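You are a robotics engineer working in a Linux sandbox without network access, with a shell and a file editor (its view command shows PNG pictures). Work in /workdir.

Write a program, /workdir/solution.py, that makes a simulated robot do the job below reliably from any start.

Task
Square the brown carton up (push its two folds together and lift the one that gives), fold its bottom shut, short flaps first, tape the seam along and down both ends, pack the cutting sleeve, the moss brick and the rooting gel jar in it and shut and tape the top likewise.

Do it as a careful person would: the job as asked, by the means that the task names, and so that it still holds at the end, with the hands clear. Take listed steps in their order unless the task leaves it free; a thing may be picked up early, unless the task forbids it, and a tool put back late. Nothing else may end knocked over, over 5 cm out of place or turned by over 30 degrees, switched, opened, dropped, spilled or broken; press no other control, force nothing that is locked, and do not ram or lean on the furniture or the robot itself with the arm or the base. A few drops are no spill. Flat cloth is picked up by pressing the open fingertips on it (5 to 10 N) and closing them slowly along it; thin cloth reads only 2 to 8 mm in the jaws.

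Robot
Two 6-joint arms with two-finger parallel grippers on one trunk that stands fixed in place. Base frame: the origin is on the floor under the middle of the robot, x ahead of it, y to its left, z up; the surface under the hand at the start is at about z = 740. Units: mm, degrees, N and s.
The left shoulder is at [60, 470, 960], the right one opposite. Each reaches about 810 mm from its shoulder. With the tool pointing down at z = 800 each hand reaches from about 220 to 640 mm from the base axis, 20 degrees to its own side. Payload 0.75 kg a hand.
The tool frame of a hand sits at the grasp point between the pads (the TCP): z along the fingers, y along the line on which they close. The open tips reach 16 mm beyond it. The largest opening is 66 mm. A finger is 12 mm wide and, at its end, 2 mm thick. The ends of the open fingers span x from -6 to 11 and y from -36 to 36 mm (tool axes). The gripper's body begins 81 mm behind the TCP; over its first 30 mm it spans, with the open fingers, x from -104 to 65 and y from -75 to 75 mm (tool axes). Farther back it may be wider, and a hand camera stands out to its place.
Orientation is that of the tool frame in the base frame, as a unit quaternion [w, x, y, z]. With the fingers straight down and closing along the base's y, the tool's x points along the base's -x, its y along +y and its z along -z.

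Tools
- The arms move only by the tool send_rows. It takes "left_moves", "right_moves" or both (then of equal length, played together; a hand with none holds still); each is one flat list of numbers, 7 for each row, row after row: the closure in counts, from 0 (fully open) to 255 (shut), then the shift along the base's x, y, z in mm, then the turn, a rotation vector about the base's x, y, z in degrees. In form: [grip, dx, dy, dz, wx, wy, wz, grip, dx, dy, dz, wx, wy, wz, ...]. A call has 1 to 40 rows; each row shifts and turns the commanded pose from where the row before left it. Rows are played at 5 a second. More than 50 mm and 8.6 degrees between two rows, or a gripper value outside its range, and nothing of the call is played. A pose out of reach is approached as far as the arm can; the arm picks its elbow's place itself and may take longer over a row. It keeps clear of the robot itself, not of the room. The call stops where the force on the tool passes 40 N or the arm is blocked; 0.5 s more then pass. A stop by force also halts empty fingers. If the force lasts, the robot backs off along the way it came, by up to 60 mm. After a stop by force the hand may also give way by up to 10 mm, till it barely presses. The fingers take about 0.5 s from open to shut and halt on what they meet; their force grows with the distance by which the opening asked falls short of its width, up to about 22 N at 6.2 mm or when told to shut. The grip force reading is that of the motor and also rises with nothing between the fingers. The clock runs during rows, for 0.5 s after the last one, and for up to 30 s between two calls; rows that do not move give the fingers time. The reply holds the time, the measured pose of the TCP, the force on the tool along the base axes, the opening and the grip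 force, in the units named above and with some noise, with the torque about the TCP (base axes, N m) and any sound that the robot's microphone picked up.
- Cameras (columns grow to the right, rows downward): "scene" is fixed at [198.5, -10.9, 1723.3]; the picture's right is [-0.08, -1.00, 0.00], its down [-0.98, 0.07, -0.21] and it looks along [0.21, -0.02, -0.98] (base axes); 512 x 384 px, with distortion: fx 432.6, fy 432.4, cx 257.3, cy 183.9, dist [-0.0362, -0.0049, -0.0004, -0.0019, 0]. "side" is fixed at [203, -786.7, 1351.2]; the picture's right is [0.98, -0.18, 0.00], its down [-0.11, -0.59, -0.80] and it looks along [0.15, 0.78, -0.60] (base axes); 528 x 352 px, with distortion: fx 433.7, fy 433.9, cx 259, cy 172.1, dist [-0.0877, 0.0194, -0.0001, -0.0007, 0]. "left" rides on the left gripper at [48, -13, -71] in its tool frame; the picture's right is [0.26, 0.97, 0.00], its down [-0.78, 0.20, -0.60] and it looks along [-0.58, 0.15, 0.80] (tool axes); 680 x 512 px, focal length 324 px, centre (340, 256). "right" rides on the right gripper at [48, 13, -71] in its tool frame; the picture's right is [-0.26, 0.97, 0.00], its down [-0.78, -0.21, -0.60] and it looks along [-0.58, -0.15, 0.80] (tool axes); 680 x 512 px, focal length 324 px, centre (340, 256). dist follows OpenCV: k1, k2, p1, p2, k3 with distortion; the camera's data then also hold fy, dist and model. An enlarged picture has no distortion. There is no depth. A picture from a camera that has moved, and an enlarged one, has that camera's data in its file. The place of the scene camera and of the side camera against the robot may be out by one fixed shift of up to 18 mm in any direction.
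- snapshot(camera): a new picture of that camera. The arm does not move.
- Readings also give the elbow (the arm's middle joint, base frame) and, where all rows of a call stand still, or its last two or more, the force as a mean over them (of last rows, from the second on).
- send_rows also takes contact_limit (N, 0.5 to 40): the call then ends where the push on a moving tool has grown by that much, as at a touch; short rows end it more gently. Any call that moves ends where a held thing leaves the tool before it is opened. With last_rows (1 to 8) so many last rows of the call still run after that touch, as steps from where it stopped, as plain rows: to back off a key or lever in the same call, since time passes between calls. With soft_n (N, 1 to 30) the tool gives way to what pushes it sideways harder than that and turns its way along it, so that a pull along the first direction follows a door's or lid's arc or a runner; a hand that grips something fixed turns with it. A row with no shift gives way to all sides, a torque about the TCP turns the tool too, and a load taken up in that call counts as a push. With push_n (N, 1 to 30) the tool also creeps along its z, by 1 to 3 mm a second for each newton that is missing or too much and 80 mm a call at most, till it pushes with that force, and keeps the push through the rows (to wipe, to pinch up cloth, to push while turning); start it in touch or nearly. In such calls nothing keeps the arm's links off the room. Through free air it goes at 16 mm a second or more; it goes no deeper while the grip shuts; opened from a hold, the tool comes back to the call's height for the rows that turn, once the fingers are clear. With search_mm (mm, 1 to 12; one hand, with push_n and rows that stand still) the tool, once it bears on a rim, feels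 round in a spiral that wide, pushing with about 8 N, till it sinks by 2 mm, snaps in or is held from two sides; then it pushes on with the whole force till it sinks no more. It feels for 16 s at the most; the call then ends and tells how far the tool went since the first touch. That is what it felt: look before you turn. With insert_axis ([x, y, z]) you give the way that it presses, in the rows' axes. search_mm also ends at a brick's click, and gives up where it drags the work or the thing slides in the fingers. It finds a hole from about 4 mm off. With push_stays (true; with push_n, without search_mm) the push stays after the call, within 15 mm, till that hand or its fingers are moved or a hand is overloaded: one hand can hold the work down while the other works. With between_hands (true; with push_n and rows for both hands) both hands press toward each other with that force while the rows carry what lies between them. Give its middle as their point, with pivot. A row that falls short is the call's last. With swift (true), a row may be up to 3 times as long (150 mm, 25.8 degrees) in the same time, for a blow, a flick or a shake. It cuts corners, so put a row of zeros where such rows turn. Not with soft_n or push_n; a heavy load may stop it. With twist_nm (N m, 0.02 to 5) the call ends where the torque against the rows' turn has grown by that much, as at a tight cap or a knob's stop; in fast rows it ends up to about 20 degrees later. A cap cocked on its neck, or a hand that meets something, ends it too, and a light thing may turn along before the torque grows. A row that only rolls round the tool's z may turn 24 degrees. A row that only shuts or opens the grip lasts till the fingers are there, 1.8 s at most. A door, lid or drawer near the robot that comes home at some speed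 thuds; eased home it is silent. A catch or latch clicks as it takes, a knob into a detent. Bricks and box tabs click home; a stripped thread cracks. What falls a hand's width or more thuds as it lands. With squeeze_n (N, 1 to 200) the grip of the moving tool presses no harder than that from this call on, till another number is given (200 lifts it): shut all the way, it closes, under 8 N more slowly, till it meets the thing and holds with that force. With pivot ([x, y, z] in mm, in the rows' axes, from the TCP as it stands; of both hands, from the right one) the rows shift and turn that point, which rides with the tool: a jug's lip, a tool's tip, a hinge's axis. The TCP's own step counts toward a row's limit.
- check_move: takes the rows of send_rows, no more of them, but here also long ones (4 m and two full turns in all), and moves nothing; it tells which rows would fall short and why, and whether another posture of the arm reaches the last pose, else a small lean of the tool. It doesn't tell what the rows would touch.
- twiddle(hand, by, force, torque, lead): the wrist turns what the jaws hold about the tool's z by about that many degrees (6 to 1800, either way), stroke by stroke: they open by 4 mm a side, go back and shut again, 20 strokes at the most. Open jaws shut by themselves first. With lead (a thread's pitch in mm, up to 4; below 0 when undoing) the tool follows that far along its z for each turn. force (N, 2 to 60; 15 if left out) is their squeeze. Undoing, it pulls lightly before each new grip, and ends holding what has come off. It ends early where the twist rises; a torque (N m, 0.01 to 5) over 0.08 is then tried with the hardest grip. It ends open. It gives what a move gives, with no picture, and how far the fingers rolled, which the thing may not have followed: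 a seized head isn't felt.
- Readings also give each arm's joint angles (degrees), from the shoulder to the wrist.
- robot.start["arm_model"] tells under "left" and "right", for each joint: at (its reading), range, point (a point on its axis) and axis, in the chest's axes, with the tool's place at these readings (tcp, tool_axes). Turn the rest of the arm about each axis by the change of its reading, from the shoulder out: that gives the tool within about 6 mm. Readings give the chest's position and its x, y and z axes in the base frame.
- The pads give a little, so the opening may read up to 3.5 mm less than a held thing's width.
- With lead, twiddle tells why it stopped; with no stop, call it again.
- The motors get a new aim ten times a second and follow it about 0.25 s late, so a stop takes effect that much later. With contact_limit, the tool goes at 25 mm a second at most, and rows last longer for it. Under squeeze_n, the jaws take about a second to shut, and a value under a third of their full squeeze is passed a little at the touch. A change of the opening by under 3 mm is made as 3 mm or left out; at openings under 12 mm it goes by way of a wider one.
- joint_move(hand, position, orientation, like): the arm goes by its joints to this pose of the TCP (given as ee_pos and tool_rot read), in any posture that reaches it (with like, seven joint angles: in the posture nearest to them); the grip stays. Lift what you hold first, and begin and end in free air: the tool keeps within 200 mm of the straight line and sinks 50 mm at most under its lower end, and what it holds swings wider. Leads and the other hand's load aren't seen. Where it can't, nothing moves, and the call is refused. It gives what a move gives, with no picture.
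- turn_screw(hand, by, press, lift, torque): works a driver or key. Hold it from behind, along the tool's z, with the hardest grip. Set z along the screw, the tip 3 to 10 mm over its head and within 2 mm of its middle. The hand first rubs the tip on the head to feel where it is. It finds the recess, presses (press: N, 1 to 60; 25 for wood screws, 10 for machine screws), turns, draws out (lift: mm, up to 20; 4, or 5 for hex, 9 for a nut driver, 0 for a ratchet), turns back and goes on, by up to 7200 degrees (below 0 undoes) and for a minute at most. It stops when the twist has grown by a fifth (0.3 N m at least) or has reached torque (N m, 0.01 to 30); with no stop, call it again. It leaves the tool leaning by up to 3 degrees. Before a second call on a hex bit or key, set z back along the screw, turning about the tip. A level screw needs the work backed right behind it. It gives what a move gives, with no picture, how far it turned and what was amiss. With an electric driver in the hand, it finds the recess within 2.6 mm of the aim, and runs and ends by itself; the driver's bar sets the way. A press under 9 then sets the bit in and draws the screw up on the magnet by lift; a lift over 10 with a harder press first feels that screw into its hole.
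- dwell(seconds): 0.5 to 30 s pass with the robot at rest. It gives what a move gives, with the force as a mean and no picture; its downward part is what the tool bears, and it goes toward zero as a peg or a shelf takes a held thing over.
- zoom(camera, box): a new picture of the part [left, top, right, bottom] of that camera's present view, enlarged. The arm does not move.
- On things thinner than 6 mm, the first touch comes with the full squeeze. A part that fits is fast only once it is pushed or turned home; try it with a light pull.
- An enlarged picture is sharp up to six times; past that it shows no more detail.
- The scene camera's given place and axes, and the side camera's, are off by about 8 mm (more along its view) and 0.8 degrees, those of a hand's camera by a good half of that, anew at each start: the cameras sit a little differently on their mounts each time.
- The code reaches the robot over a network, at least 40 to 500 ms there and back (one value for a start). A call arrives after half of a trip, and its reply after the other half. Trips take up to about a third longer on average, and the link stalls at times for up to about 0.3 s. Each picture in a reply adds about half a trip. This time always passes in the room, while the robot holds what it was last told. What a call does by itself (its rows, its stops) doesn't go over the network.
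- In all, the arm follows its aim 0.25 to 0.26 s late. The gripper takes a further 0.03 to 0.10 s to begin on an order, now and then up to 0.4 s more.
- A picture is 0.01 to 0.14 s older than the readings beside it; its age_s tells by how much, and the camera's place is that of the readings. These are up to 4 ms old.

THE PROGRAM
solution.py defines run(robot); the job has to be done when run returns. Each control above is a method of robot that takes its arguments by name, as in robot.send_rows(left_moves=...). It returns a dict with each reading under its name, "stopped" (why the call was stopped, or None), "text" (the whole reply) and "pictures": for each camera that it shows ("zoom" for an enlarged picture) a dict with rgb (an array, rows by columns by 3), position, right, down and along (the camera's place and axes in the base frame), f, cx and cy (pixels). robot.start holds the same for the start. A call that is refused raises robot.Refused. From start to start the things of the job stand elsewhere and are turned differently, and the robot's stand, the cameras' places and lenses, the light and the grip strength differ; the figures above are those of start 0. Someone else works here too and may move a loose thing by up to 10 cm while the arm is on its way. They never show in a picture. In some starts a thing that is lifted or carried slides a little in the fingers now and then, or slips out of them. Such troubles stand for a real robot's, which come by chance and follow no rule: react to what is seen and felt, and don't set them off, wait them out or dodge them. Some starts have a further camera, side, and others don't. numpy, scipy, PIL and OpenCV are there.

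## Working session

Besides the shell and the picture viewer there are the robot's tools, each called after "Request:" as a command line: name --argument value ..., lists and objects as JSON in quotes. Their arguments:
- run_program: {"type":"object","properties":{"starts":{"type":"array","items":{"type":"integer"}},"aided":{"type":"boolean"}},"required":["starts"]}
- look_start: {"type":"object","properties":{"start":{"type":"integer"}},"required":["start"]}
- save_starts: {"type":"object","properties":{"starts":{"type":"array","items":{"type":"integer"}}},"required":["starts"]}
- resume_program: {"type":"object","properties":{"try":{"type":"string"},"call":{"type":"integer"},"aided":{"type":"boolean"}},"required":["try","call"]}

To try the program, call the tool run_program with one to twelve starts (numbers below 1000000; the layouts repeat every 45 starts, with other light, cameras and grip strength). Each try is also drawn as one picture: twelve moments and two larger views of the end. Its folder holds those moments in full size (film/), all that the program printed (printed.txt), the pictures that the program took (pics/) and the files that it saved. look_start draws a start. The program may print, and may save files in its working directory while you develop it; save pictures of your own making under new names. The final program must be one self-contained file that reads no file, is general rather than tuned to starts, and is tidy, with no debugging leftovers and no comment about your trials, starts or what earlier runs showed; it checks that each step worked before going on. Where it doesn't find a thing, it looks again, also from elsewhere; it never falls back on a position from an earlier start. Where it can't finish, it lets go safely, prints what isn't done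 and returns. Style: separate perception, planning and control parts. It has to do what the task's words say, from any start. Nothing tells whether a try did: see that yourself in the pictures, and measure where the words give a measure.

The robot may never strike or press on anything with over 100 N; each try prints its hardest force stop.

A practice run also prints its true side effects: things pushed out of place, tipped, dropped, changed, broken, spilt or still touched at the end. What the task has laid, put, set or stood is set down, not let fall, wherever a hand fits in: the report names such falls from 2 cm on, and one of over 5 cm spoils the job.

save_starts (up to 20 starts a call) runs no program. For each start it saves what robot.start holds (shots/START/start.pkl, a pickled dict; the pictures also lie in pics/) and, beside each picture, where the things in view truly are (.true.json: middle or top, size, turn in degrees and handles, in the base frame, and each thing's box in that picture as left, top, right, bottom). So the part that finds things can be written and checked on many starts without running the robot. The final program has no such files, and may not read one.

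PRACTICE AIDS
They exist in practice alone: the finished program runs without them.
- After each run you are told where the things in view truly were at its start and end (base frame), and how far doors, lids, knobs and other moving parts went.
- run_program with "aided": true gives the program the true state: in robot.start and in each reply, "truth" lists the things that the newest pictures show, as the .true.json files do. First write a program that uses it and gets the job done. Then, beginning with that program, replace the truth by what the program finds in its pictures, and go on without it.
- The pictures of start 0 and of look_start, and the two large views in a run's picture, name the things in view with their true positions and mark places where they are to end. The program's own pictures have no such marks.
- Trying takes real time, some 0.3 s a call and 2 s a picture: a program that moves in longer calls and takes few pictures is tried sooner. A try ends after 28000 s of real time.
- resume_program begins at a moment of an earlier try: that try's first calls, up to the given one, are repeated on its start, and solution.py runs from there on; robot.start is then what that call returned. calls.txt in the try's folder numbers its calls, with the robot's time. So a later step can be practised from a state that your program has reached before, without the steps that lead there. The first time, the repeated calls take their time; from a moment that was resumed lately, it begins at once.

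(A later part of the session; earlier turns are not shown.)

```bash
cd /workdir && cat prog/50_motion.py prog/60_rig.py prog/70_job.py
```

```text
# ======================================================================================
# Planning: free space, ways through it, and places to look from
# ======================================================================================

class Way(namedtuple("Way", "p R grip", defaults=(None, None, None))):
    """A waypoint of a tool; what is left out stays as it was."""

    def after(self, last):
        return Way(*(old if new is None else new for new, old in zip(self, last)))

    def shifted(self, by):
        return self._replace(p=self.p + by)


def fingertip(point, R, grip=SHUT, finger=0):
    """The waypoint that puts the tips' middle, or the tip on the side `finger`, at `point`."""
    return Way(point - R @ vec(0, finger * opening_of(grip) / 2, TIP), R, grip)


def opening_of(grip):
    return JAW * (1 - grip / SHUT)


def grip_for(opening):
    return float(np.clip(SHUT * (1 - opening / JAW), OPEN, SHUT))


def joint_tracks(arms, starts, ways, step, turn):
    """Straight lines through each hand's waypoints, in step, as rows of joint angles and grip."""
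    last, tracks = dict(starts), {hand: [] for hand in ways}
    for i in range(max(map(len, ways.values()))):
        ends = {hand: way[min(i, len(way) - 1)].after(last[hand]) for hand, way in ways.items()}
        turns = {hand: rotation_vector(end.R @ last[hand].R.T) for hand, end in ends.items()}
        count = int(max(max(norm(end.p - last[hand].p) / step, norm(turns[hand]) / turn)
                        for hand, end in ends.items()) - 1e-6) + 1
        for hand, end in ends.items():
            p, R, grip = last[hand]
            for share in np.arange(1, count + 1) / count:
                q = arms[hand].joints(p + (end.p - p) * share, rotation(turns[hand] * share) @ R)
                tracks[hand].append(np.r_[q, grip + (end.grip - grip) * share])
        last.update(ends)
    tracks = {hand: np.array(track) for hand, track in tracks.items()}
    for hand, track in tracks.items():
        if np.abs(np.diff(track[:, :6], axis=0)).max(initial=0) > 45:
            raise Unreachable(f"the {hand} wrist would have to swing round")
    return tracks


class Room:
    """What the arms keep clear of."""

    def __init__(self):
        self.things = {
            "table": block((-500, -1500, 0), (1500, 1500, TABLE)),
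            "trunk": block((-500, -700, 0), (200, 700, 830)) + block((-500, -60, 0), (-120, 60, 1800)),
            "back": block((585, -1500, 0), (1500, 1500, 1010)) + block((640, -1500, 0), (1500, 1500, 1800)),
            "unknown": block((0, -1500, 0), (1500, 1500, TABLE + 70)),
        }

    def gauge(self, arm, opening, other_arm=None, ignore=()):
        """A function that gives the arm's clearance in each of some postures."""
        boxes = sum((boxes for name, boxes in self.things.items() if name not in ignore), Boxes())

        def clearance(q):
            centres, radii = arm.balls(np.atleast_2d(q)[:, :6], opening)
            gap = boxes.distance(centres)
            if other_arm is not None:
                apart = norm(centres[:, :, None] - other_arm[0], axis=3) - other_arm[1]
                gap = np.minimum(gap, apart.min(2) - 15)
            return (gap - radii).min(1)

        return clearance


LEVER = vec(9, 9, 7, 3.5, 3.5, 2)


def stride(a, b):
    """Roughly how far, in mm, the hand's parts move between two postures."""
    return norm((b - a) * LEVER, axis=-1)


def joint_line(a, b, step):
    return np.linspace(a, b, int(stride(a, b) / step) + 2)[1:]


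def plan_travel(arm, start, goal, clearance, margin=30.0):
    """Postures from `start` to `goal` between which the joints can move straight."""
    ends = [(q, clearance(q)[0] - 3) for q in (start, goal)]

    def free(a, b):
        line = joint_line(a, b, 20)
        needed = np.min([np.full(len(line), margin)] + [gap + 0.08 * stride(q, line) for q, gap in ends], axis=0)
        return (clearance(line) >= needed).all()

    if free(start, goal):
        return [start, goal]
    random = np.random.default_rng(0)
    trees = [[[start]], [[goal]]]
    for attempt in range(600):
        tree, other = trees[attempt % 2], trees[1 - attempt % 2]
        aim = start + (goal - start) * random.random() + random.normal(size=6) * vec(20, 20, 20, 30, 25, 30)
        branch = min(tree, key=lambda path: stride(path[-1], aim))
        reach = min(1.0, random.uniform(60, 350) / stride(branch[-1], aim))
        node = np.clip(branch[-1] + (aim - branch[-1]) * reach, arm.LOW, arm.HIGH)
        if not free(branch[-1], node):
            continue
        tree.append(branch + [node])
        link = min(other, key=lambda path: stride(path[-1], node))
        if free(node, link[-1]):
            path = tree[-1] + link[::-1]
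            return shortened(path[::-1] if attempt % 2 else path, free)
    raise Unreachable(f"no free way for the {arm.hand} arm")


def shortened(path, free):
    short, i = [path[0]], 0
    while i < len(path) - 1:
        i = next(j for j in range(len(path) - 1, i, -1) if j == i + 1 or free(path[i], path[j]))
        short.append(path[i])
    return short


def rest_posture(arm):
    return arm.joints(vec(330, SIDE[arm.hand] * 430, 1090), DOWN)


def posture_looking(arm, target, offset, roll, spot=(0.0, -0.4)):
    """The posture with the camera at `target + offset` that shows the target at a picture spot."""
    eye, axes = arm.mount()
    sight = unit(-offset)
    R = frame(sight, [-1, 0, 0]) @ Rz(roll) @ frame(axes @ vec(*spot, 1), [1, 0, 0]).T
    return arm.joints(target + offset - R @ eye, R)


def plan_look(arm, clearance, target, azimuth, elevation, distance):
    """A roomy posture from which the camera sees `target` from about the given side."""
    rest, options = rest_posture(arm), []
    for da, de, scale, roll in itertools.product((0, -20, 20), (0, -10, 10), (1, 0.85, 1.15), range(-120, 121, 30)):
        try:
            q = posture_looking(arm, target, heading(azimuth + da, elevation + de) * distance * scale, roll)
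        except Unreachable:
            continue
        strain = np.maximum(0, 15 - np.minimum(q - arm.LOW, arm.HIGH - q)).sum()
        options.append((abs(da) + 2 * abs(de) + 120 * abs(scale - 1) + 0.15 * np.abs(q - rest)[3:].sum() + strain, q))
    for _, q in sorted(options, key=lambda option: option[0]):
        if clearance(q)[0] > 35:
            return q
    raise Unreachable(f"the {arm.hand} camera finds no place to look from")


def plan_calibration(arm, clearance, target, start, count=14):
    """Postures that look at `target` and differ in every joint, in a short order of visit."""
    random, options = np.random.default_rng(1), []
    for _ in range(4000):
        offset = heading(random.uniform(0, 360), random.uniform(35, 88)) * random.uniform(270, 430)
        try:
            q = posture_looking(arm, target, offset, random.uniform(-130, 130), random.uniform((-0.3, -0.5), (0.3, -0.2)))
        except Unreachable:
            continue
        if (np.minimum(q - arm.LOW, arm.HIGH - q) > 8).all() and abs(q[3]) < 130 and clearance(q)[0] > 55:
            options.append(q)
        if len(options) >= 150:
            break
    chosen, scale = [start], np.std(options, axis=0)
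    for _ in range(count):
        chosen.append(max(options, key=lambda q: norm((q - chosen) / scale, axis=1).min()))
    for i in range(1, count):
        chosen[i:] = sorted(chosen[i:], key=lambda q: stride(q, chosen[i - 1]))
    return chosen[1:]


# ======================================================================================
# Control
# ======================================================================================

class Drive:
    """Turns wanted joint angles into rows, allowing for the soft joints' sag and friction."""

    SAG = vec(0, 1.6, 0.6, 1.7, 1.0, 0)
    FRICTION = vec(0.14, 0.38, 0.34, 0.16, 0.21, 0.19)

    def __init__(self, arm, q):
        self.arm, self.goal, self.grip = arm, q, OPEN
        self.drift = np.zeros(6)
        self.told = arm.nominal(q - self.SAG * arm.levers(q))

    def step(self, q):
        """The shift and turn to command so that the arm comes to rest at `q`."""
        self.drift = np.clip(self.drift + (q - self.goal) / 0.15, -1, 1)
        levers = self.arm.levers(q)
        friction = self.FRICTION + vec(0, 0.71 * abs(levers[1]), 0, 0, 0, 0)
        p, R = self.arm.nominal(q - self.SAG * levers + friction * self.drift)
        row = np.r_[p - self.told[0], rotation_vector(R @ self.told[1].T)]
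        self.goal, self.told = q, (p, R)
        return row

    def lag(self, q):
        """The shift and turn by which the tool, at readings `q`, is off its goal."""
        (p, R), (goal_p, goal_R) = self.arm.nominal(q), self.arm.nominal(self.goal)
        return p - goal_p, rotation_vector(R @ goal_R.T)

    def allow_for(self, q):
        """Take the present lag for an error of the command, to be made up by the next step."""
        shift, turn = self.lag(q)
        self.told = self.told[0] + shift, rotation(turn) @ self.told[1]
        self.drift = np.clip(self.drift + (self.goal - q) / 0.15, -1, 1)


class Rig:
    """Both arms with their grippers and cameras. All poses are true ones."""

    def __init__(self, robot):
        self.robot, self.reply = robot, robot.start
        self.arms = {hand: Arm(hand, robot.start) for hand in HANDS}
        self.drives = {hand: Drive(arm, self.q(hand)) for hand, arm in self.arms.items()}
        self.whites = {hand: [] for hand in HANDS}
        self.room = Room()
        self.heard = []

    def q(self, hand):
        return self.arms[hand].reading(self.reply)

    def opening(self, hand):
        return self.reply[hand + "_gripper_width"]

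    def pose(self, hand):
        return self.arms[hand].pose(self.q(hand))

    def goal(self, hand):
        return Way(*self.arms[hand].pose(self.drives[hand].goal), self.drives[hand].grip)

    def lag(self, hand):
        """How far the tool stands off where it was sent; it grows with the push against it."""
        return self.pose(hand)[0] - self.goal(hand).p

    def balls(self, hand):
        centres, radii = self.arms[hand].balls(self.q(hand)[None], self.opening(hand))
        return centres[0], radii

    def gauge(self, hand, grip=None, ignore=(), alone=False):
        opening = self.opening(hand) if grip is None else opening_of(grip)
        return self.room.gauge(self.arms[hand], opening, None if alone else self.balls(OTHER[hand]), ignore)

    def play(self, tracks, hold=0, **options):
        """Send rows of joint angles and grip; raises Stopped if the robot ends them early."""
        rows = {hand: [] for hand in tracks}
        trail = {hand: [self.drives[hand].told] for hand in tracks}
        for points in zip(*tracks.values()):
            steps = [self.drives[hand].step(point[:6]) for hand, point in zip(tracks, points)]
            parts = int(max(max(norm(step[:3]) / 48, norm(step[3:]) / 8.4) for step in steps)) + 1
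            for hand, point, step in zip(tracks, points, steps):
                self.drives[hand].grip = float(np.clip(point[6], OPEN, SHUT))
                rows[hand] += [[self.drives[hand].grip, *(step / parts).tolist()]] * parts
                trail[hand] += [self.drives[hand].told] * parts
        for hand in tracks:
            rows[hand] += [[self.drives[hand].grip] + [0.0] * 6] * hold
        for first in range(0, len(rows[hand]), 40):
            moves = {hand + "_moves": sum(rows[hand][first:first + 40], []) for hand in tracks}
            self.reply = self.robot.send_rows(**moves, **options)
            self.heard += re.findall(r"rip|snap|thud", " ".join(re.findall(r"heard.*", self.reply["text"])))
            if self.reply["stopped"]:
                self.resume_after_stop(trail, rows, first)
                raise Stopped(self.reply["stopped"])

    def resume_after_stop(self, trail, rows, first):
        """Work out what the arms have been left told."""
        named = re.search(r"row (\d+)", self.reply["stopped"])
        for hand in trail:
            drive, q = self.drives[hand], self.q(hand)
            last = min(first + (int(named.group(1)) if named else 40), len(rows[hand]))
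            drive.goal, drive.told, drive.grip = q, drive.arm.nominal(q), rows[hand][max(last, 1) - 1][0]
            passed = trail[hand][max(0, last - 7):last + 1]
            if "row's line" in self.reply["stopped"] and len(passed) > 1:
                line = [(p + (p1 - p) * t, rotation(rotation_vector(R1 @ R.T) * t) @ R)
                        for (p, R), (p1, R1) in zip(passed, passed[1:]) for t in np.linspace(0, 1, 11)]
                here = drive.told
                drive.told = min(line, key=lambda on: norm(on[0] - here[0]) + norm(rotation_vector(on[1] @ here[1].T)))

    def move(self, ways, step=25.0, turn=6.0, **options):
        """Move the hands named in `ways` together, in straight lines through their waypoints."""
        self.play(joint_tracks(self.arms, {hand: self.goal(hand) for hand in ways}, ways, step, turn), **options)

    def go(self, hand, *way, **options):
        self.move({hand: way}, **options)

    def shift(self, hand, by, **options):
        self.go(hand, self.goal(hand).shifted(by), **options)

    def set_grip(self, hand, grip, hold=3, **options):
        self.play({hand: [np.r_[self.drives[hand].goal, grip]]}, hold, **options)

    def settle(self, *hands):
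        """Make up for what the hands, in free air, have fallen short."""
        for _ in range(3):
            lags = {hand: self.drives[hand].lag(self.q(hand)) for hand in hands}
            off = [hand for hand, (shift, turn) in lags.items() if norm(shift) > 1.2 or norm(turn) > 0.7]
            if not off:
                return
            for hand in off:
                self.drives[hand].allow_for(self.q(hand))
            self.play({hand: [np.r_[self.drives[hand].goal, self.drives[hand].grip]] for hand in off})

    def travel(self, hand, goal, grip=None, ignore=()):
        """Take one hand to a posture or a waypoint by a way that touches nothing."""
        arm, drive = self.arms[hand], self.drives[hand]
        if isinstance(goal, Way):
            goal, grip = arm.joints(goal.p, goal.R), goal.grip
        grip = drive.grip if grip is None else grip
        path = plan_travel(arm, drive.goal, goal, self.gauge(hand, min(grip, drive.grip), ignore))
        track = [np.vstack([joint_line(a, b, 40), b]) for a, b in zip(path, path[1:])]
        self.play({hand: [np.r_[q, grip] for q in np.vstack(track)]})

    def rest(self, *hands):
        for hand in hands or HANDS:
            if stride(self.drives[hand].goal, rest_posture(self.arms[hand])) > 40 or self.drives[hand].grip != OPEN:
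                self.travel(hand, rest_posture(self.arms[hand]), OPEN)

    def view(self, hand):
        picture = self.robot.snapshot(camera=hand)["pictures"][hand]
        view = View(picture, self.arms[hand], self.q(hand), self.opening(hand), self.balls(OTHER[hand]))
        if np.isfinite(view.white).all() and "unknown" in self.room.things:
            self.whites[hand].append(view.white)
        view.white = self.white(hand)
        return view

    def white(self, hand):
        return np.median(self.whites[hand] or [np.log([190.0] * 3)], axis=0)

    def look(self, hand, target, azimuth, elevation, distance):
        """A view of `target` from about the given side."""
        clearance = self.gauge(hand, OPEN)
        self.travel(hand, plan_look(self.arms[hand], clearance, target, azimuth, elevation, distance), OPEN)
        return self.view(hand)


# ======================================================================================
# The job
# ======================================================================================

class Job:
    def __init__(self, robot):
        self.rig = Rig(robot)
        self.carton = None

    def survey(self):
        """Calibrate both arms against the flat carton, and find what else lies on the table."""
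        rig = self.rig
        rig.rest()
        for _ in range(3):
            views = []
            for hand in HANDS:
                views.append(rig.look(hand, vec(420, SIDE[hand] * 60 - 120, TABLE), SIDE[hand] * 110, 75, 480))
                rig.rest(hand)
            carton, _ = search_carton(views, Carton.flat(420, -150, -90), 200, (-40, -20, 0, 20, 40))
            for hand, arm in rig.arms.items():
                for q in plan_calibration(arm, rig.gauge(hand), carton.centre, rig.q(hand)):
                    rig.travel(hand, q)
                    views.append(rig.view(hand))
                rig.rest(hand)
            for view in views:
                view.white = rig.white(view.arm.hand)
            self.carton, shares = calibrate(views, carton)
            print(carton.state[:4], self.carton.state[:4], np.sort(shares).round(2))
            if np.percentile(shares, 20) > 0.6:
                break
        keep("calibration", views)
        views = [rig.look("left", vec(x, y, TABLE), *side) for x, y, *side in
                 ((360, 60, 100, 65, 430), (520, 60, 140, 65, 430), (520, 220, 180, 70, 430), (360, 220, 60, 75, 430),
                  (440, 130, 190, 55, 430), (400, 380, 180, 80, 430))]
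        keep("goods", views)
        rig.rest()
        keep("gun", [rig.look("right", vec(430, -580, TABLE), *side) for side in ((180, 80, 470), (120, 65, 450))])
        rig.rest()

    STEPS = ("survey",)
```

```bash
cd /workdir && cat dev/harness.py dev/lib.py dev/dry.py go.sh tools/last.sh dev/t_goods.py dev/t_gun.py; ls exp runs | tr '\n' ' '
```

```text
# ---------------- dev harness
import os, sys, pickle, time, traceback, base64
np.set_printoptions(precision=1, suppress=True, linewidth=200)
_log=None
def print(*a):
    global _log
    if os.path.exists('.link'):
        if _log is None: _log=open('log.txt','a',buffering=1)
        _log.write(' '.join(str(x) for x in a)+'\n')
    else: sys.stdout.write(' '.join(str(x) for x in a)+'\n')
class Spy:
    def __init__(s,r,n=0): s.r=r; s.n=n; s.start=r.start; s.Refused=r.Refused; s.truth={}; s.fresh={}; s.upd(r.start)
    def upd(s,r):
        if r.get('truth'): s.fresh={t['name'].replace('brown carton ',''):t for t in r['truth']}; s.truth.update(s.fresh)
    def __getattr__(s,k):
        f=getattr(s.r,k)
        def g(**kw):
            r=f(**kw); s.n+=1; s.upd(r)
            if r.get('stopped'): print(f'[{s.n}] STOPPED',r['stopped'][:200])
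            if 'thud' in r['text']: print(f'[{s.n}] thud')
            return r
        return g
SPY=None
def vdump(v): return dict(rgb=cv2.imencode('.png',v.rgb)[1],hidden=cv2.imencode('.png',v.hidden)[1],**{k:x for k,x in v.__dict__.items() if k not in('rgb','image','hidden','arm')},arm=v.arm.__dict__)
def keep(name,views,**more): pickle.dump(dict(views=[vdump(v) for v in views],truth=SPY.truth,**more),open(f'k_{name}.pkl','wb'))
def plain(o):
    if isinstance(o,dict): return {k:plain(v) for k,v in o.items()}
    if isinstance(o,list): return [plain(v) for v in o]
    if isinstance(o,tuple): return ('@nt',type(o).__name__,[plain(v) for v in o]) if hasattr(o,'_fields') else tuple(plain(v) for v in o)
    if isinstance(o,Arm) and plain.short: return ('@arm',o.hand)
    if type(o).__name__ in globals() and globals()[type(o).__name__] is type(o): return ('@obj',type(o).__name__,plain({k:v for k,v in o.__dict__.items() if k not in('robot','reply','rig')}))
    return o
def unplain(o,arms):
    if isinstance(o,dict): return {k:unplain(v,arms) for k,v in o.items()}
    if isinstance(o,list): return [unplain(v,arms) for v in o]
    if isinstance(o,tuple):
        if o and isinstance(o[0],str) and o[0]=='@nt': return globals()[o[1]](*unplain(o[2],arms))
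        if o and isinstance(o[0],str) and o[0]=='@arm': return arms[o[1]]
        if o and isinstance(o[0],str) and o[0]=='@obj': x=object.__new__(globals()[o[1]]); x.__dict__.update(unplain(o[2],arms)); return x
        return tuple(unplain(v,arms) for v in o)
    return o
def save(job,tag,done):
    plain.short=False; A=plain(job.rig.arms); plain.short=True
    pickle.dump(dict(arms=A,rig=plain(job.rig),job=plain(job),n=SPY.n,done=done,truth=SPY.truth),open(f'st_{tag}.pkl','wb')); print('== saved',tag,'call',SPY.n,'t',round(time.time()-T0))
def truth_line():
    o=[]
    for n,t in sorted(SPY.fresh.items()):
        if 'now' in t:
            if abs(t['now'])>=0.5: o.append(''.join(w[0] if w not in('back','bottom') else w[:2] for w in n.split())+f"={t['now']:.0f}")
        elif 'centre' in t: o.append(f"{n.split()[-1]}{[int(x) for x in t['centre']]} y{t['yaw']:.0f} t{t['tilt']:.0f}")
    return ' '.join(o)
def peek(tag=''):
    SPY.snapshot(camera='scene'); print(f'[{SPY.n}]',tag,'| TRUE',truth_line())
def lags(rig,*a): print(f'[{SPY.n}]',*a,*[f"{h[0]} lag {rig.lag(h)} w {rig.opening(h)}" for h in HANDS])
def run(robot):
    global SPY,T0
    T0=time.time(); R=globals().get('RESUME'); SPY=Spy(robot,R['n'] if R else 0); done=0
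    if R:
        arms=unplain(R['arms'],None); job=unplain(R['job'],arms); job.rig=unplain(R['rig'],arms); job.rig.robot=SPY; job.rig.reply=robot.start; done=R['done']; SPY.truth={**R['truth'],**SPY.truth}
    else: job=Job(SPY)
    try:
        if 'experiment' in globals() and R: return experiment(job)
        for i,step in enumerate(Job.STEPS):
            if i<done: continue
            print('##',step); name,*args=step if isinstance(step,tuple) else (step,)
            getattr(job,name)(*args); save(job,f'{i:02d}',i+1)
            if i==globals().get('UNTIL'): break
        if 'experiment' in globals(): experiment(job)
    except Exception: print(traceback.format_exc()[-1500:]); peek('error')
import sys,pickle,time,glob,os; sys.path.insert(0,'/workdir/dev')
from prog import *
np.set_printoptions(precision=1,suppress=True,linewidth=200)
def load(run,name):
    d=pickle.load(open(f'/workdir/runs/{run}/k_{name}.pkl','rb')); V=[]
    for e in d['views']:
        v=object.__new__(View); v.__dict__.update(e); v.rgb=cv2.imdecode(e['rgb'],1); v.hidden=cv2.imdecode(e['hidden'],0); v.image=cv2.GaussianBlur(v.rgb.astype(np.float32),(0,0),0.7)
        v.arm=object.__new__(Arm); v.arm.__dict__.update(e['arm']); V.append(v)
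    d['views']=V; return V,d
def show(ims,cols=3,scale=1.0,out='/workdir/view/a.png'):
    ims=[cv2.resize(np.clip(i,0,255).astype(np.uint8),None,fx=scale,fy=scale,interpolation=cv2.INTER_AREA if scale<1 else cv2.INTER_CUBIC) for i in ims]; ims=[i[:,:,::-1] if i.ndim==3 else np.dstack([i]*3) for i in ims]
    h=max(i.shape[0] for i in ims); w=max(i.shape[1] for i in ims); M=np.zeros((-(-len(ims)//cols)*h,cols*w,3),np.uint8)
    for k,i in enumerate(ims): M[k//cols*h:k//cols*h+i.shape[0],k%cols*w:k%cols*w+i.shape[1]]=i
    cv2.imwrite(out,M)
def dots(im,uv,col=(0,0,255),r=1):
    for u in np.reshape(uv,(-1,2)):
        if np.abs(u).max()<5000: cv2.circle(im,(int(u[0]*16+.5),int(u[1]*16+.5)),int(r*16),col,-1,cv2.LINE_AA,4)
    return im
"""dry run against an ideal robot with the start pictures (syntax / reach check)"""
import sys,os,pickle,numpy as np
os.chdir('/tmp'); G={'__name__':'dry'}; exec(open('/workdir/solution.py').read(),G)
st=pickle.load(open(f'/workdir/shots/{os.environ.get("ST",43)}/start.pkl','rb')); RIG=[]
op=G['Rig'].play
def play(s,*a,**k): RIG[:]=[s]; return op(s,*a,**k)
G['Rig'].play=play
class Fake:
    class Refused(Exception): pass
    def __init__(s):
        s.start=dict(st,stopped=None,text=''); R=G.get('RESUME')
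        if R:
            for h,d in R['rig'][2]['drives'].items(): s.start[h+'_joint angles']=list(np.insert(d[2]['goal'],2,0))
    def any(s,**k):
        d=dict(s.start)
        for h,x in (RIG[0].drives.items() if RIG else ()): d[h+'_joint angles']=list(np.insert(x.goal,2,0)); d[h+'_gripper_width']=G['opening_of'](x.grip)
        return d
    send_rows=dwell=any
    def snapshot(s,**k): return dict(pictures=st['pictures'],text='',stopped=None)
G['run'](Fake())
#!/bin/bash
# go.sh [-s state.pkl] [-u until] [exp.py] : dev build of solution.py
cd /workdir; dev/build.sh; cat dev/prog.py dev/harness.py > solution.py
while [ -n "$1" ]; do case $1 in
 -s) python - "$2" >> solution.py <<'P'
import sys,base64,pickle
b=open(sys.argv[1],'rb').read(); print("RESUME=pickle.loads(base64.b64decode(%r))"%base64.b64encode(b)); sys.stderr.write('resume at call %d\n'%pickle.loads(b)['n'])
P
 shift;;
 -u) echo "UNTIL=$2" >> solution.py; shift;;
 *) cat $1 >> solution.py;;
esac; shift; done
python -m pyflakes dev/prog.py 2>/dev/null | grep -v "'keep'\|'peek'\|'lags'"; python -c "import ast;ast.parse(open('solution.py').read())"
#!/bin/bash
# last.sh [cols] [scale] : log and montage of the newest run
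cd /workdir; R=$(ls -d runs/* | sort -V | tail -1); echo $R; cat $R/log.txt 2>/dev/null; grep -A12 Traceback $R/printed.txt
F=$(ls $R/pics/*.png | grep -v /000_ | tail -n ${3:-99}); [ -n "$F" ] && tools/m.py view/a.png ${1:-3} ${2:-0.7} $F
from lib import *
for run in sys.argv[1:]:
    V,d=load(run,'goods'); T=d['truth']; C,_=load(run,'calibration')
    for v in C: v.eye,v.axes=v.arm.camera(v.q)
    for views in (V,V[:1],V[1:2],V[2:]):
        for n,size in Good.SIZES.items():
            t0=time.time(); g,s=find_good(n,size,views,vec(440,130,TABLE),240); print(len(views),n[:5],g.place[:2]-T[n]['centre'][:2],round(wrap(g.yaw-T[n]['yaw'],180),1),round(float(s),2),round(time.time()-t0,1),end=' | ')
        print()
    G,d=load(run,'gun'); t=d['truth']['red tape gun']
    for views in (G,G[:1],G[1:2],G[2:]):
        t0=time.time(); g,s=find_gun(views); print(g.at(vec(75,16,0))-t['centre'],round(rotation_vector(g.R)[2]-t['yaw'],1),round(s,2),round(time.time()-t0,1))
P=Plan(V,vec(440,130,778),300); show([np.max(P.edges(),0)*255,P.share(is_grey)*255,np.exp(P.tones[0])*190],3,1.2)
from lib import *
V,d=load('063_start3','gun2'); t=d['truth']['red tape gun']
g=Rz(-0.6); c=g@(vec(*t['centre'])-vec(428,-191,0))+vec(432.2,-189.1,0); G=g@Rz(t['yaw']); print(c)
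T=[v.tone(v.image) for v in V]
def cls(T):
    u,v,l=chroma(T); return (u>0.75)&(v<0.55*u), (u>0.3)&(v>0.6)&(v>0.9*u)
red=[cls(t)[0] for t in T]; org=[cls(t)[1] for t in T]
for nm,M in (('red',red),('org',org)):
    X=np.vstack([np.stack(chroma(t),-1)[cv2.erode(m.astype(np.uint8),np.ones((3,3)))>0] for t,m in zip(T,M)]); print(nm,np.percentile(X,[1,10,50,90,99],axis=0).T.round(2).tolist())
ring=np.array([heading(a) for a in range(0,360,10)])
def cyl(x,y,r,z0,z1): return np.vstack([ring*r+(x,y,z) for z in (z0,z1)])
def hull(v,P):
    m=np.zeros(v.rgb.shape[:2],np.uint8); cv2.fillConvexPoly(m,cv2.convexHull((v.project(c+P@G.T)*16).astype(np.int32)),255,cv2.LINE_AA,4); return cv2.erode(m,np.ones((2,2)))/255. if 0 else m/255.
def fit(shape,x,st,W):
    x,b=climb(lambda x:sum((hull(v,shape(x))*w).sum() for v,w in zip(V,W)),x,st,4); print(x); return shape(x)
W=[np.where(r,1,np.where(o,-0.1,-1))*(1-v.hidden) for v,r,o in zip(V,red,org)]
H=fit(lambda x:(CUBE*x[3:6])@Rz(x[6]).T+x[:3],[-94,-17,0,60,12,15,0],[3,3,3,3,2,2,3],W)
W=[np.where(r,1,-1)*(1-v.hidden) for v,r,o in zip(V,red,org)]
D=fit(lambda x:cyl(*x,x[3]),[25,5,38,24],[4,4,2,3],W)
W=[np.where(r|o,0.6,-1)*(1-v.hidden) for v,r,o in zip(V,red,org)]
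R=fit(lambda x:cyl(*x),[25,5,52,-24,24],[4,4,2,3,3],W)
W=[np.where(t[...,1]<-1.2,1,-1)*(1-v.hidden) for v,t in zip(V,T)]
K=fit(lambda x:cyl(*x,x[3]),[141,-50,12,25],[4,4,1,3],W)
ims=[]
for v in V[:6]:
    im=v.rgb.copy()
    for P in (H,D,R,K): dots(im,v.project(c+P@G.T),(0,0,255),1.3)
    ims.append(im[:260,100:640])
show(ims,2,1)
exp: c1.py c1_old.py e1.py e10.py e11.py e12.py e13.py e14.py e15.py e16.py e17.py e18.py e19.py e2.py e20.py e21.py e22.py e23.py e24.py e25.py e26.py e27.py e28.py e29.py e3.py e30.py e31.py e32.py e33.py e34.py e35.py e36.py e37.py e38.py e39.py e4.py e40.py e5.py e6.py e7.py e8.py e9.py x.py x1.py  runs: 002_start1 005_start17 006_start43 007_start43 008_start2 009_start43 010_start43 011_start43 012_start43 013_start43 014_start43 015_start43 016_start43 017_start43 018_start43 018_start9 019_start43 020_start43 021_start43 022_start43 023_start43 024_start43 025_start43 026_start43 027_start43 028_start43 029_start43 030_start43 031_start43 032_start43 033_start43 034_start43 035_start43 036_start43 037_start43 038_start43 039_start43 040_start43 041_start43 042_start43 043_start43 044_start43 045_start43 046_start43 047_start43 048_start43 049_start43 050_start43 051_start43 052_start43 053_start43 054_start43 055_start43 056_start43 057_start43 058_start0 059_start43 060_start17 060_start43 060_start5 061_start0 061_start1 061_start3 061_start43 062_start3 063_start3 064_start10 064_start21 064_start28 064_start36 064_start4 
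```

```bash
cd /workdir && cat exp/c1.py
```

```text
def T(b,n,k='centre'): return np.array(b.truth[n][k])
SG={'left':1,'right':-1}
def box(b,end='bottom'):
    hn,hf=T(b,f'front {end} flap','pivot'),T(b,f'back {end} flap','pivot')
    K=Rz(b.truth['brown carton']['yaw'])
    if K[0,0]<0: K=K@Rz(180)
    return (hn+hf)/2,K
def ang(b,end='bottom'): return [b.truth[h+f' {end} flap']['now'] for h in ('front','back','left','right')],b.truth['brown carton']['centre'],b.truth['brown carton']['yaw']
def gunpose(b):
    t=b.truth['red tape gun']; c=np.array(t['centre']); d=unit(c-np.array(t['handles'][0])); y=b.rot('right')[:,1]
    z=unit(np.cross(d,y)); G=np.c_[d,np.cross(z,d),z]@Rz(-9.7)
    return c+G@V(141,-50,0),G
def gun(b):
    p,G=gunpose(b); t=b.truth['red tape gun']; Rl=b.rot('right').T@G
    print('  roller',p,'xg',(G[:,0]*100).round(),'tilt',t['tilt'],'beta',round(math.degrees(math.atan2(Rl[2,0],Rl[0,0])),1),'in tool',b.rot('right').T@(p-b.pos('right')))
class Gun:
    def __init__(s,b,M,K):
        s.b,s.M,s.K=b,M,K; s.fix()
    def fix(s):
        if __name__=='dry': s.Rl=Ry(-82); s.pl=V(33,-35,238); return
        b=s.b; p,G=gunpose(b); s.Rl=b.rot('right').T@G; s.pl=b.rot('right').T@(p-b.pos('right'))
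    def at(s,x,z,lean=0,y=0):
        G=s.K@Ry(-lean)@np.c_[[0,0,-1],[1,0,0],[0,-1,0]]; R=G@s.Rl.T
        return (s.M+s.K@V(x,y,z)-R@s.pl,R)
    def tell(s,*a):
        b=s.b; p,G=gunpose(b); print(*a,'roller',s.K.T@(p-s.M),'xg',(s.K.T@G[:,0]*100).round(),'err',b.err('right'),lg(b.rot('right')@b.R['right'].T),'F',b.F('right'),'w',b.W('right'),ang(b))
def pinch(M,K,up=0): return (M+K@V(0,-76,5+up),K@frame([0,0,-1],[-1,0,0]))
def carry(b,M1,psi,end='bottom'):
    M,K=box(b,end); y0=lg(K)[2]; M1=V(*M1,M[2])
    b.path(right=[pinch(M,K,105)+(0,)]); b.settle('right'); b.path(right=[pinch(M,K)],step=15); b.go('right',g=255,hold=2)
    b.path(right=[pinch(M,K,18)]+[pinch(M+(M1-M)*t,Rz(y0+(psi-y0)*t),18) for t in (0.25,0.5,0.75,1)]+[pinch(M1,Rz(psi),-3)],step=12,rstep=4)
    b.go('right',g=0,hold=2); b.by('right',[0,0,105]); b.snap('scene'); b.state()
def vblock(b,end='bottom'):
    M,K=box(b,end)
    def vb(h,pitch,out,z):
        sg=SG[h]; R=K@frame([0,-sg*cosd(pitch),-sind(pitch)],[-1,0,0])
        return (M+K@V(0,sg*(78.5+out),z)-R@V(0,sg*33,16),R,0)
    b.path(**{h:[vb(h,30,70,110),vb(h,5,30,-15),vb(h,5,15,-15)] for h in H}); b.settle(*H)
    for pitch,out,z in ((5,0,-15),(15,-4,-15),(25,-5,-15),(35,-5,-17),(45,-4,-22),(50,-3,-35),(50,0,-50),(50,3,-62)):
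        b.path(**{h:[vb(h,pitch,out,z)] for h in H},step=5,rstep=3); print(pitch,z,b.err('left'),b.err('right'),ang(b,end))
    b.path(**{h:[vb(h,50,3,-62)] for h in H},hold=25); print(ang(b,end))
    b.path(**{h:[vb(h,50,8,-20),vb(h,50,30,30),vb(h,50,40,80)] for h in H},step=10); b.snap('scene'); print(ang(b,end))
def boxK(b,end='bottom',near=90):
    M,K=box(b,end); a=lg(K)[2]; a+=180*round((near-a)/180); return M,Rz(a),a
def point(az,pitch):
    d=V(cosd(az),sind(az),0); return frame(d*cosd(pitch)-V(0,0,sind(pitch)),-d*sind(pitch)-V(0,0,cosd(pitch)))
def stroke(b,M,a0,a1,half,M1,pre=8,z=-40,lift=70,yawk=0.5):
    def pose(h,C,a,out,up=0):
        n=V(-sind(a),cosd(a),0)*SG[h]; R=Rz(a*yawk)@Rx(-40*SG[h])@DOWN
        return (C+n*(half+out)+V(0,0,z+up)-R@V(0,0,16),R,255)
    b.path(**{h:[pose(h,M,a0,35,lift),pose(h,M,a0,25)] for h in H}); b.settle(*H)
    b.path(**{h:[pose(h,M,a0,3),pose(h,M,a0,-pre,0),pose(h,M,a0,-pre,22)] for h in H},step=6)
    b.path(**{h:[pose(h,M+(M1-M)*u,a0+(a1-a0)*u,-pre,22) for u in np.linspace(0,1,9)[1:]] for h in H},step=8,rstep=3); print('turned',b.truth['brown carton'])
    b.path(**{h:[pose(h,M1,a1,-pre,0),pose(h,M1,a1,25),pose(h,M1,a1,35,lift)] for h in H},step=10); b.snap('scene'); print(boxK(b)[::2])
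def turn(b,end='bottom'):
    M,K,a=boxK(b,end); M1=V(360,-50,M[2]); dry=__name__=='dry'
    stroke(b,M,a-90,45,113.5,M1)
    M,K,a=boxK(b,end,near=-45)
    if dry: M,a=M1,-45
    stroke(b,M,a,45,78.5,M1)
    M,K,a=boxK(b,end,near=45)
    if dry: M,a=M1,45
    stroke(b,M,a-90,0,113.5,M1)
def strip(b,end='bottom'):
    M,K,a=boxK(b,end); g=Gun(b,M,K); roll=roller(b,g,end)
    b.path(right=[g.at(-180,20,22,-80),g.at(-100,45,22),g.at(-20,40,22)],step=15); b.settle('right'); g.fix()
    roll((5,30,22),(5,3,22),(-100,3,22),(-122,3,22))
    roll((-135,10,30),(-138,0,60),(-138,-15,96)); g.fix()
    roll((-138,-15,96),(-115,-15,96),(-115,-5,96),(-115,6,96))
    roll((-138,6,96),(-138,-15,96),(-115,-15,96),(-115,-30,92),(-115,-45,88))
    roll((-140,-45,88),(-170,-30,88),(-200,-30,88),(-230,-30,88))
    b.path(right=[g.at(-200,-10,80,-110)],step=15); b.zoom('right',M+K@V(-113,0,-30),130)
def fetch(b):
    t=b.truth['red tape gun']; G=Rz(t['yaw']); p0=np.array(t['centre'])+G@V(-75,-17,11); y=t['yaw']
    b.go('right',[380,-400,1020],DOWN,0); b.path(right=[(p0+[0,0,150],G@DOWN),(p0+[0,0,70],)]); b.settle('right'); b.go('right',p0,step=15)
    b.go('right',g=255,hold=4)
    b.path(right=[(p0+G@V(216*(1-cosd(a))*0.8,0,216*sind(a)),) for a in (10,20,30,40,50,60,75)],step=15); gun(b)
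    b.go('right',[480,-540,1090],step=15,hold=3); gun(b)
    b.go('right',[480,-500,1090],Ry(-29)@DOWN,rstep=3,hold=3); gun(b); b.go('right',R=Ry(-8)@DOWN,rstep=3,hold=2); gun(b)
    b.mem=dict(p0=p0,y=y)
def shut(b,M,K,end='bottom',x=75,tilt=45):
    R=K@Rz(180)@Ry(-tilt)@DOWN
    tip=lambda z,g=0:(M+K@V(x,0,z)-R@V(0,0,16),R,g)
    b.path(left=[tip(110),tip(70)]); b.settle('left')
    for z,g in ((40,0),(25,30),(10,60),(-5,90),(-15,90)):
        b.path(left=[tip(z,g)],step=5,ramp=True); print(z,b.err('left'),b.W('left'),ang(b,end))
def putback(b):
    p0,y=b.mem['p0'],b.mem['y']; G=Rz(y)
    arc=lambda a,t=0:(p0+G@V(216*(1-cosd(a))*0.9,0,216*sind(a)-14*sind(t))-G@Ry(-t)@DOWN@V(0,0,14)+V(0,0,-14),G@Ry(-t)@DOWN)
    b.go('right',[480,-500,1090],G@Ry(-29)@DOWN,step=15); gun(b)
    b.path(right=[(arc(68,29)[0]+[0,0,40],arc(68,29)[1])]+[arc(a,a*0.4) for a in (68,60,45,30,15,0)],step=12); gun(b); b.show('right')
    b.go('right',g=0,hold=2); b.by('right',[0,0,120]); b.state()

def roller(b,g,end='bottom'):
    def roll(*L,**k):
        for x,z,l in L:
            b.path(right=[g.at(x,z,l)],step=4,rstep=2,**k); K=g.K
            p,G=gunpose(b); m,_,_=boxK(b,end); print(x,z,l,'roller',K.T@(p-m),'lean',round(math.degrees(math.atan2((K.T@G)[0,0],-G[2,0]))),'err',K.T@b.err('right'),'L',K.T@b.err('left'),'w',b.W('right'),'box',K.T@(m-g.M),ang(b,end)[0][:2])
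    return roll
```

```bash
cd /workdir && for f in e9 e10 e11 e12 e15 e39 e36; do echo "#### $f"; cat exp/$f.py; done
```

```text
#### e9
def run(robot):
    b=Bot(robot); b.state()
    RL=frame([0,-sind(25),-cosd(25)],[-1,0,0]); RR=frame([0,sind(25),-cosd(25)],[-1,0,0])
    R={'left':RL,'right':RR}; T={'left':V(0,33,16),'right':V(0,-33,16)}
    def pr(h,tip,RR=None): return V(*tip)-(R[h] if RR is None else RR)@T[h]
    def tip(h): return b.pos(h)+b.rot(h)@T[h]
    def th(): return b.truth['left wall']['now']
    b.path(left=[(pr('left',[430,-25,900]),RL,0)],right=[(pr('right',[430,-413,900]),RR,0)],quiet=False)
    b.settle('left','right'); b.show('left'); b.show('right')
    b.path(left=[(pr('left',[430,-28,760]),RL)],right=[(pr('right',[430,-413,760]),RR,0)],quiet=False)
    b.settle('left','right'); b.show('left'); b.show('right')
    b.snap('scene')
    b.path(left=[(pr('left',[430,-28,730]),RL)],right=[(pr('right',[430,-413,747]),RR,0)],step=5,quiet=False)
    print('tips',tip('left'),tip('right'))
    b.path(left=[(b.p['left']+[0,-4,0],)],right=[(b.p['right']+[0,20,0],)],step=4)
    print('touch',tip('left'),tip('right'),b.F('left'),b.F('right')); b.state()
    b.go('right',b.p['right']+[0,2,30],step=8)
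    for i in range(6):
        print('tips',tip('left'),tip('right'),b.F('left'),b.F('right')); b.state()
        if th()>4: break
        b.path(right=[(b.p['right']+[0,6,0],)],step=4)
    else: return
    b.show('left'); b.show('right')
    b.save('open')
    b.snap('left'); b.snap('right'); b.snap('side')
#### e10
def run(robot):
    b=Bot(robot); b.state()
    T={'left':V(0,33,16),'right':V(0,-33,16)}
    RR=b.R['right']
    def tip(h): return b.pos(h)+b.rot(h)@T[h]
    def th(): return b.truth['left wall']['now']
    tl=b.p['left']+b.R['left']@T['left']
    c=np.array(b.truth['brown carton']['centre']); B=V(c[0],c[1]-110,743.5); A=B+[0,220,0]
    def C(a): return B+V(0,-150*cosd(a),150*sind(a))
    def goal(a,pre): return C(a)+unit(A-C(a))*pre+[0,-4,2]-RR@T['right']
    b.go('right',goal(15,24),step=5); b.state()
    RL=frame([0,-sind(43),-cosd(43)],[-1,0,0])
    W=[]
    for t in np.linspace(0,1,9)[1:]:
        R=frame([0,-sind(25+18*t),-cosd(25+18*t)],[-1,0,0]); W.append((tl-R@V(0,33*(1-t),16),R,255*t))
    b.path(left=W,step=4,ramp=True); T['left']=V(0,0,16)
    print(tip('left')); b.show('left'); b.state()
    for a,pre in ((22,25),(30,25),(40,22),(55,20),(70,18),(80,18),(90,18)):
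        b.go('right',goal(a,pre),step=8); print(a,th(),'tip',tip('right')-C(th()),'err',b.err('right'),b.F('right'),'L',tip('left'),b.F('left')); b.state()
    b.save('up')
    b.zoom('scene',[430,-150,800],200); b.snap('side')
    for a,pre in ((90,10),(85,5),(80,0),(70,0),(60,0),(50,0),(40,0)):
        b.go('right',goal(a,pre),step=8); print(a,th(),'tip',tip('right')-C(th()),'err',b.err('right'),b.F('right'))
    b.by('right',[0,-30,60]); b.state()
    for i in range(2): b.last=robot.dwell(seconds=10); b.state()
    b.zoom('scene',[430,-150,800],200)
#### e11
def run(robot):
    b=Bot(robot); b.state()
    T={'left':V(0,0,16),'right':V(0,-33,16)}
    RR=b.R['right']
    def tip(h): return b.pos(h)+b.rot(h)@T[h]
    def th(): return b.truth['left wall']['now']
    c=np.array(b.truth['brown carton']['centre']); B=V(c[0]-6,c[1]-110,743.5); A=B+[0,220,0]
    def C(a): return B+V(0,-150*cosd(a),150*sind(a))
    def goal(a,pre): return C(a)+unit(A-C(a))*pre+[0,-4,2]-RR@T['right']
    b.path(left=[(b.p['left']+[0,0,70],),(b.p['left']+[0,100,220],)]); b.state()
    # near finger on top wall
    T['right']=V(0,33,16)
    R2=DOWN
    tp=b.p['right']+RR@V(0,-33,16)
    b.go('right',tp-Rx(-25)@RR@V(0,-33,16)+[0,0,-8],Rx(-25)@RR,step=8,rstep=3); b.state(); b.show('right')
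    b.snap('scene')
    RR=b.R['right']; off=b.pos('right')-C(th()); print(off)
    for a in (100,110,120,130,140,150):
        b.go('right',C(a)+off+[0,0,-8],step=8); print(a,th(),'tip',b.pos('right')-C(th())-off,'err',b.err('right'),b.F('right')); b.state()
    b.snap('scene')
    for a in (140,130,120,110,100,90,80):
        b.go('right',C(a)+off+[0,0,3],step=8); print(a,th(),'tip',b.pos('right')-C(th())-off,'err',b.err('right'),b.F('right'))
    b.by('right',[0,-30,60]); b.state()
    for i in range(2): b.last=robot.dwell(seconds=20); b.n+=1; b.state()
    b.save('sq')
    b.zoom('scene',[430,-150,800],200)
#### e12
def T(b,n,k='centre'): return np.array(b.truth[n][k])
SG={'left':1,'right':-1}
def run(robot):
    b=Bot(robot); b.snap('scene'); b.state()
    c=T(b,'back wall'); ax=unit(T(b,'back top flap')-T(b,'back bottom flap')); F0=frame([0,0,1],ax)
    def pose(F,M,back=0):
        R=F@frame([1,0,0],[0,-1,0]); return (M+F@V(-50+10-16-back,0,0),R)
    p,R=pose(F0,c,95); print(ik('right',p,R),ik('right',p,R@Rz(180)))
    b.path(right=[(p+[0,-60,170],Ry(-45)@DOWN,0),(p+[0,0,70],R),(p,R)],left=[([350,200,1020],DOWN,0)],quiet=False); b.settle('right')
    b.go('right',*pose(F0,c),step=15); b.settle('right')
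    b.go('right',g=255,hold=3,quiet=False); b.state(); b.snap('scene')
    F1=Ry(90); M1=V(370+76,-100,740+127); w=lg(F1@F0.T); W=[]
    for t in np.linspace(0,1,11):
        F=rv(w*t)@F0; M=c+(M1-c)*t
        low=min((M+F@V(x,0,z))[2] for z in (-154,0) for x in (-127,127)); M[2]+=max(0,765-low)
        W.append(pose(F,M))
    b.path(right=W,step=20,quiet=False); b.state(); b.snap('scene'); b.settle('right')
    b.go('right',*pose(F1,M1+[0,0,-2]),step=6,quiet=False); b.state()
    b.go('right',g=0,hold=3)
    b.go('right',b.p['right']+[-10,-10,105],Ry(-15)@b.R['right']); b.go('right',[370,-260,1060],DOWN); b.snap('scene'); b.state()
    b.save('stand'); b.snap('side')
    for n in b.truth:
        if 'flap' in n: print(n,b.truth[n].get('centre'),b.truth[n].get('pivot'))
    hinge={h:T(b,h+' bottom flap','pivot') for h in H}
    def tipw(h,s,z,g=0):
        R=Ry(-15)@DOWN; sg=SG[h]
        return (hinge[h]+V(20,-sg*s,z)-R@V(0,-sg*33*(1-g/255),16),R,g)
    b.path(**{h:[tipw(h,-35,110),tipw(h,-25,55)] for h in H},quiet=False); b.settle(*H)
    for s,z in ((0,55),(25,48),(42,22),(42,0),(40,-15),(35,-25),(33,-33)):
        b.path(**{h:[tipw(h,s,z)] for h in H},step=8); print(s,z,b.err('left'),b.err('right')); b.state()
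    b.snap('scene'); b.snap('side')
    b.path(**{h:[tipw(h,40,0),tipw(h,45,60),tipw(h,-20,130)] for h in H},step=12); b.state()
    b.snap('scene'); b.save('short')
#### e15
def T(b,n,k='centre'): return np.array(b.truth[n][k])
SG={'left':1,'right':-1}
def run(robot):
    b=Bot(robot); b.snap('scene'); b.state()
    def box():
        hn,hf=T(b,'front bottom flap','pivot'),T(b,'back bottom flap','pivot')
        return (hn+hf)/2,Rz(b.truth['brown carton']['yaw']+90)
    M,K=box()
    def ang(): return [b.truth[h+' bottom flap']['now'] for h in ('front','back','left','right')],b.truth['brown carton']['centre'],b.truth['brown carton']['yaw']
    hinge={h:T(b,h+' bottom flap','pivot') for h in H}
    def tipw(h,s,z,g=0):
        R=K@Ry(-15)@DOWN; sg=SG[h]
        return (hinge[h]+K@V(20,-sg*s,z)-R@V(0,-sg*33*(1-g/255),16),R,g)
    b.path(**{h:[tipw(h,40,60),tipw(h,40,0),tipw(h,35,-35)] for h in H},step=12); print(ang())
    b.path(**{h:[tipw(h,12,-35,190)] for h in H},step=3,ramp=True); print(ang(),b.W('left'),b.W('right'))
    b.path(**{h:[tipw(h,35,-35,0),tipw(h,40,0),tipw(h,40,60),tipw(h,-20,130)] for h in H},step=10,ramp=True); print(ang())
    b.go('left',[330,230,1050],DOWN)
    M,K=box()
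    def pinch(M,K,up=0): return (M+K@V(76,0,5+up),K@frame([0,0,-1],[0,-1,0]))
    b.path(right=[pinch(M,K,105)]); b.settle('right'); b.path(right=[pinch(M,K)],step=15); b.go('right',g=255,hold=2)
    M1=V(400,-100,M[2]); y0=b.truth['brown carton']['yaw']+90
    b.path(right=[pinch(M,K,18)]+[pinch(M+(M1-M)*t,Rz(y0+(-90-y0)*t),18) for t in (0.25,0.5,0.75,1)]+[pinch(M1,Rz(-90),-3)],step=12,rstep=4,quiet=False)
    b.go('right',g=0,hold=2); b.by('right',[0,0,105]); b.snap('scene'); b.state(); b.save('turned')
    M,K=box(); K=K@Rz(90)
    def vb(h,pitch,out,z):
        sg=SG[h]; R=K@frame([0,-sg*cosd(pitch),-sind(pitch)],[-1,0,0])
        return (M+K@V(0,sg*(78.5+out),z)-R@V(0,sg*33,16),R,0)
    b.path(**{h:[vb(h,30,90,90),vb(h,5,30,-15),vb(h,5,15,-15)] for h in H},quiet=False); b.settle(*H)
    for pitch,out,z in ((5,0,-15),(15,-5,-15),(25,-7,-15),(35,-7,-17),(45,-7,-22),(50,-6,-30),(50,-4,-40),(50,-3,-50),(50,-3,-58)):
        b.path(**{h:[vb(h,pitch,out,z)] for h in H},step=5,rstep=3); print(pitch,z,b.err('left'),b.err('right'),ang())
        if pitch==35: b.snap('scene')
    b.snap('scene'); b.snap('left'); b.save('long')
#### e39
def run(robot):
    b=Bot(robot); b.snap('scene'); b.state(); M,K,a=boxK(b,'top'); A=Rz(a-90); print(M,a)
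    for n in b.truth:
        if 'flap' in n: print(n,b.truth[n].get('pivot'),b.truth[n].get('size'))
    print({k:v for k,v in b.truth.items() if 'flap' not in k and 'wall' not in k})
    def tipw(h,s,z,g=0):
        R=A@Ry(-15)@DOWN; sg=SG[h]
        return (M+A@V(0,sg*(110-s),z-3.5)-R@V(0,-sg*33*(1-g/255),16),R,g)
    an=lambda:ang(b,'top')
    b.path(**{h:[tipw(h,-45,130),tipw(h,-35,110),tipw(h,-25,55)] for h in H}); b.settle(*H)
    for s,z in ((0,55),(25,48),(42,22),(42,0),(40,-15),(35,-25),(33,-33)):
        b.path(**{h:[tipw(h,s,z)] for h in H},step=8); print(s,z,b.err('left'),b.err('right'),an())
    for t in (0,30,30,60,120,240):
        for i in range(t//30): b.last=robot.dwell(seconds=30); b.n+=1
        b.snap('scene'); print('held',t,an())
        b.path(**{h:[tipw(h,40,0),tipw(h,45,45)] for h in H},step=12); print('  rest',an())
        if t==240: break
        b.path(**{h:[tipw(h,42,0),tipw(h,35,-25),tipw(h,33,-33)] for h in H},step=12)
    for i in range(3):
        b.last=robot.dwell(seconds=30); b.n+=1; b.snap('scene'); print('later',an())
#### e36
def flip(b):
    M,K,a=boxK(b); A=Rz(a-90); C0=M+[0,0,-80]; C1=V(370,-60,905); C2=V(370,-60,821)
    def pose(h,C,A,th,out,tilt):
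        sg=SG[h]; R=A@Ry(th)@Rx(-tilt*sg)@DOWN if th<=90 else A@Rx(sg*(90-tilt))@Ry(th)@Rx(-90*sg)@DOWN
        return (C+A@V(0,sg*(113.5+out),0)-R@V(0,0,16),R,255)
    def tell(*x):
        t=b.truth['brown carton']; print(*x,t['centre'],t['yaw'],t['tilt'],b.truth['back wall']['centre'],'err',*[b.err(h) for h in H],'F',*[b.F(h) for h in H],b.Q('left')[3:],b.Q('right')[3:])
    I=np.eye(3)
    b.path(**{h:[pose(h,C0+[0,0,120],A,0,45,45),pose(h,C0,A,0,25,55)] for h in H}); b.settle(*H)
    b.path(**{h:[pose(h,C0,A,0,-8,55)] for h in H},step=6); tell('clamp')
    b.path(**{h:[pose(h,C0+[0,0,25],A,0,-8,60),pose(h,C1,I,0,-8,90)] for h in H},step=8,rstep=4); tell('up')
    for th in range(30,181,30):
        b.path(**{h:[pose(h,C1,I,t,-8,90) for t in (th-20,th-10,th)] for h in H},rstep=5); tell(th)
        if th==90: b.snap('scene')
    b.path(**{h:[pose(h,C2+[0,0,30],I,180,-8,60)] for h in H},step=8,rstep=4); tell('low')
    b.path(**{h:[pose(h,C2,I,180,-8,60)] for h in H},step=6); tell('down'); b.snap('scene')
    b.path(**{h:[pose(h,C2,I,180,30,60),pose(h,C2+[0,0,150],I,180,70,60)] for h in H},step=12)
    b.path(**{h:[pose(h,C2+[0,0,170],I,t,80,90) for t in (180,135,90,45,0)]+[pose(h,C2+[0,0,200],I,0,100,0)] for h in H})
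    b.snap('scene'); tell('off'); b.state()
def run(robot):
    b=Bot(robot); b.snap('scene'); b.state()
    M,K,a=boxK(b); shut(b,M,K,x=85,tilt=40); fetch(b)
    strip(b); putback(b); b.by('left',[0,30,80],step=10); b.go('right',[400,-380,1020]); b.snap('scene'); b.state(); b.save('taped')
    flip(b); b.save('flipped')
```

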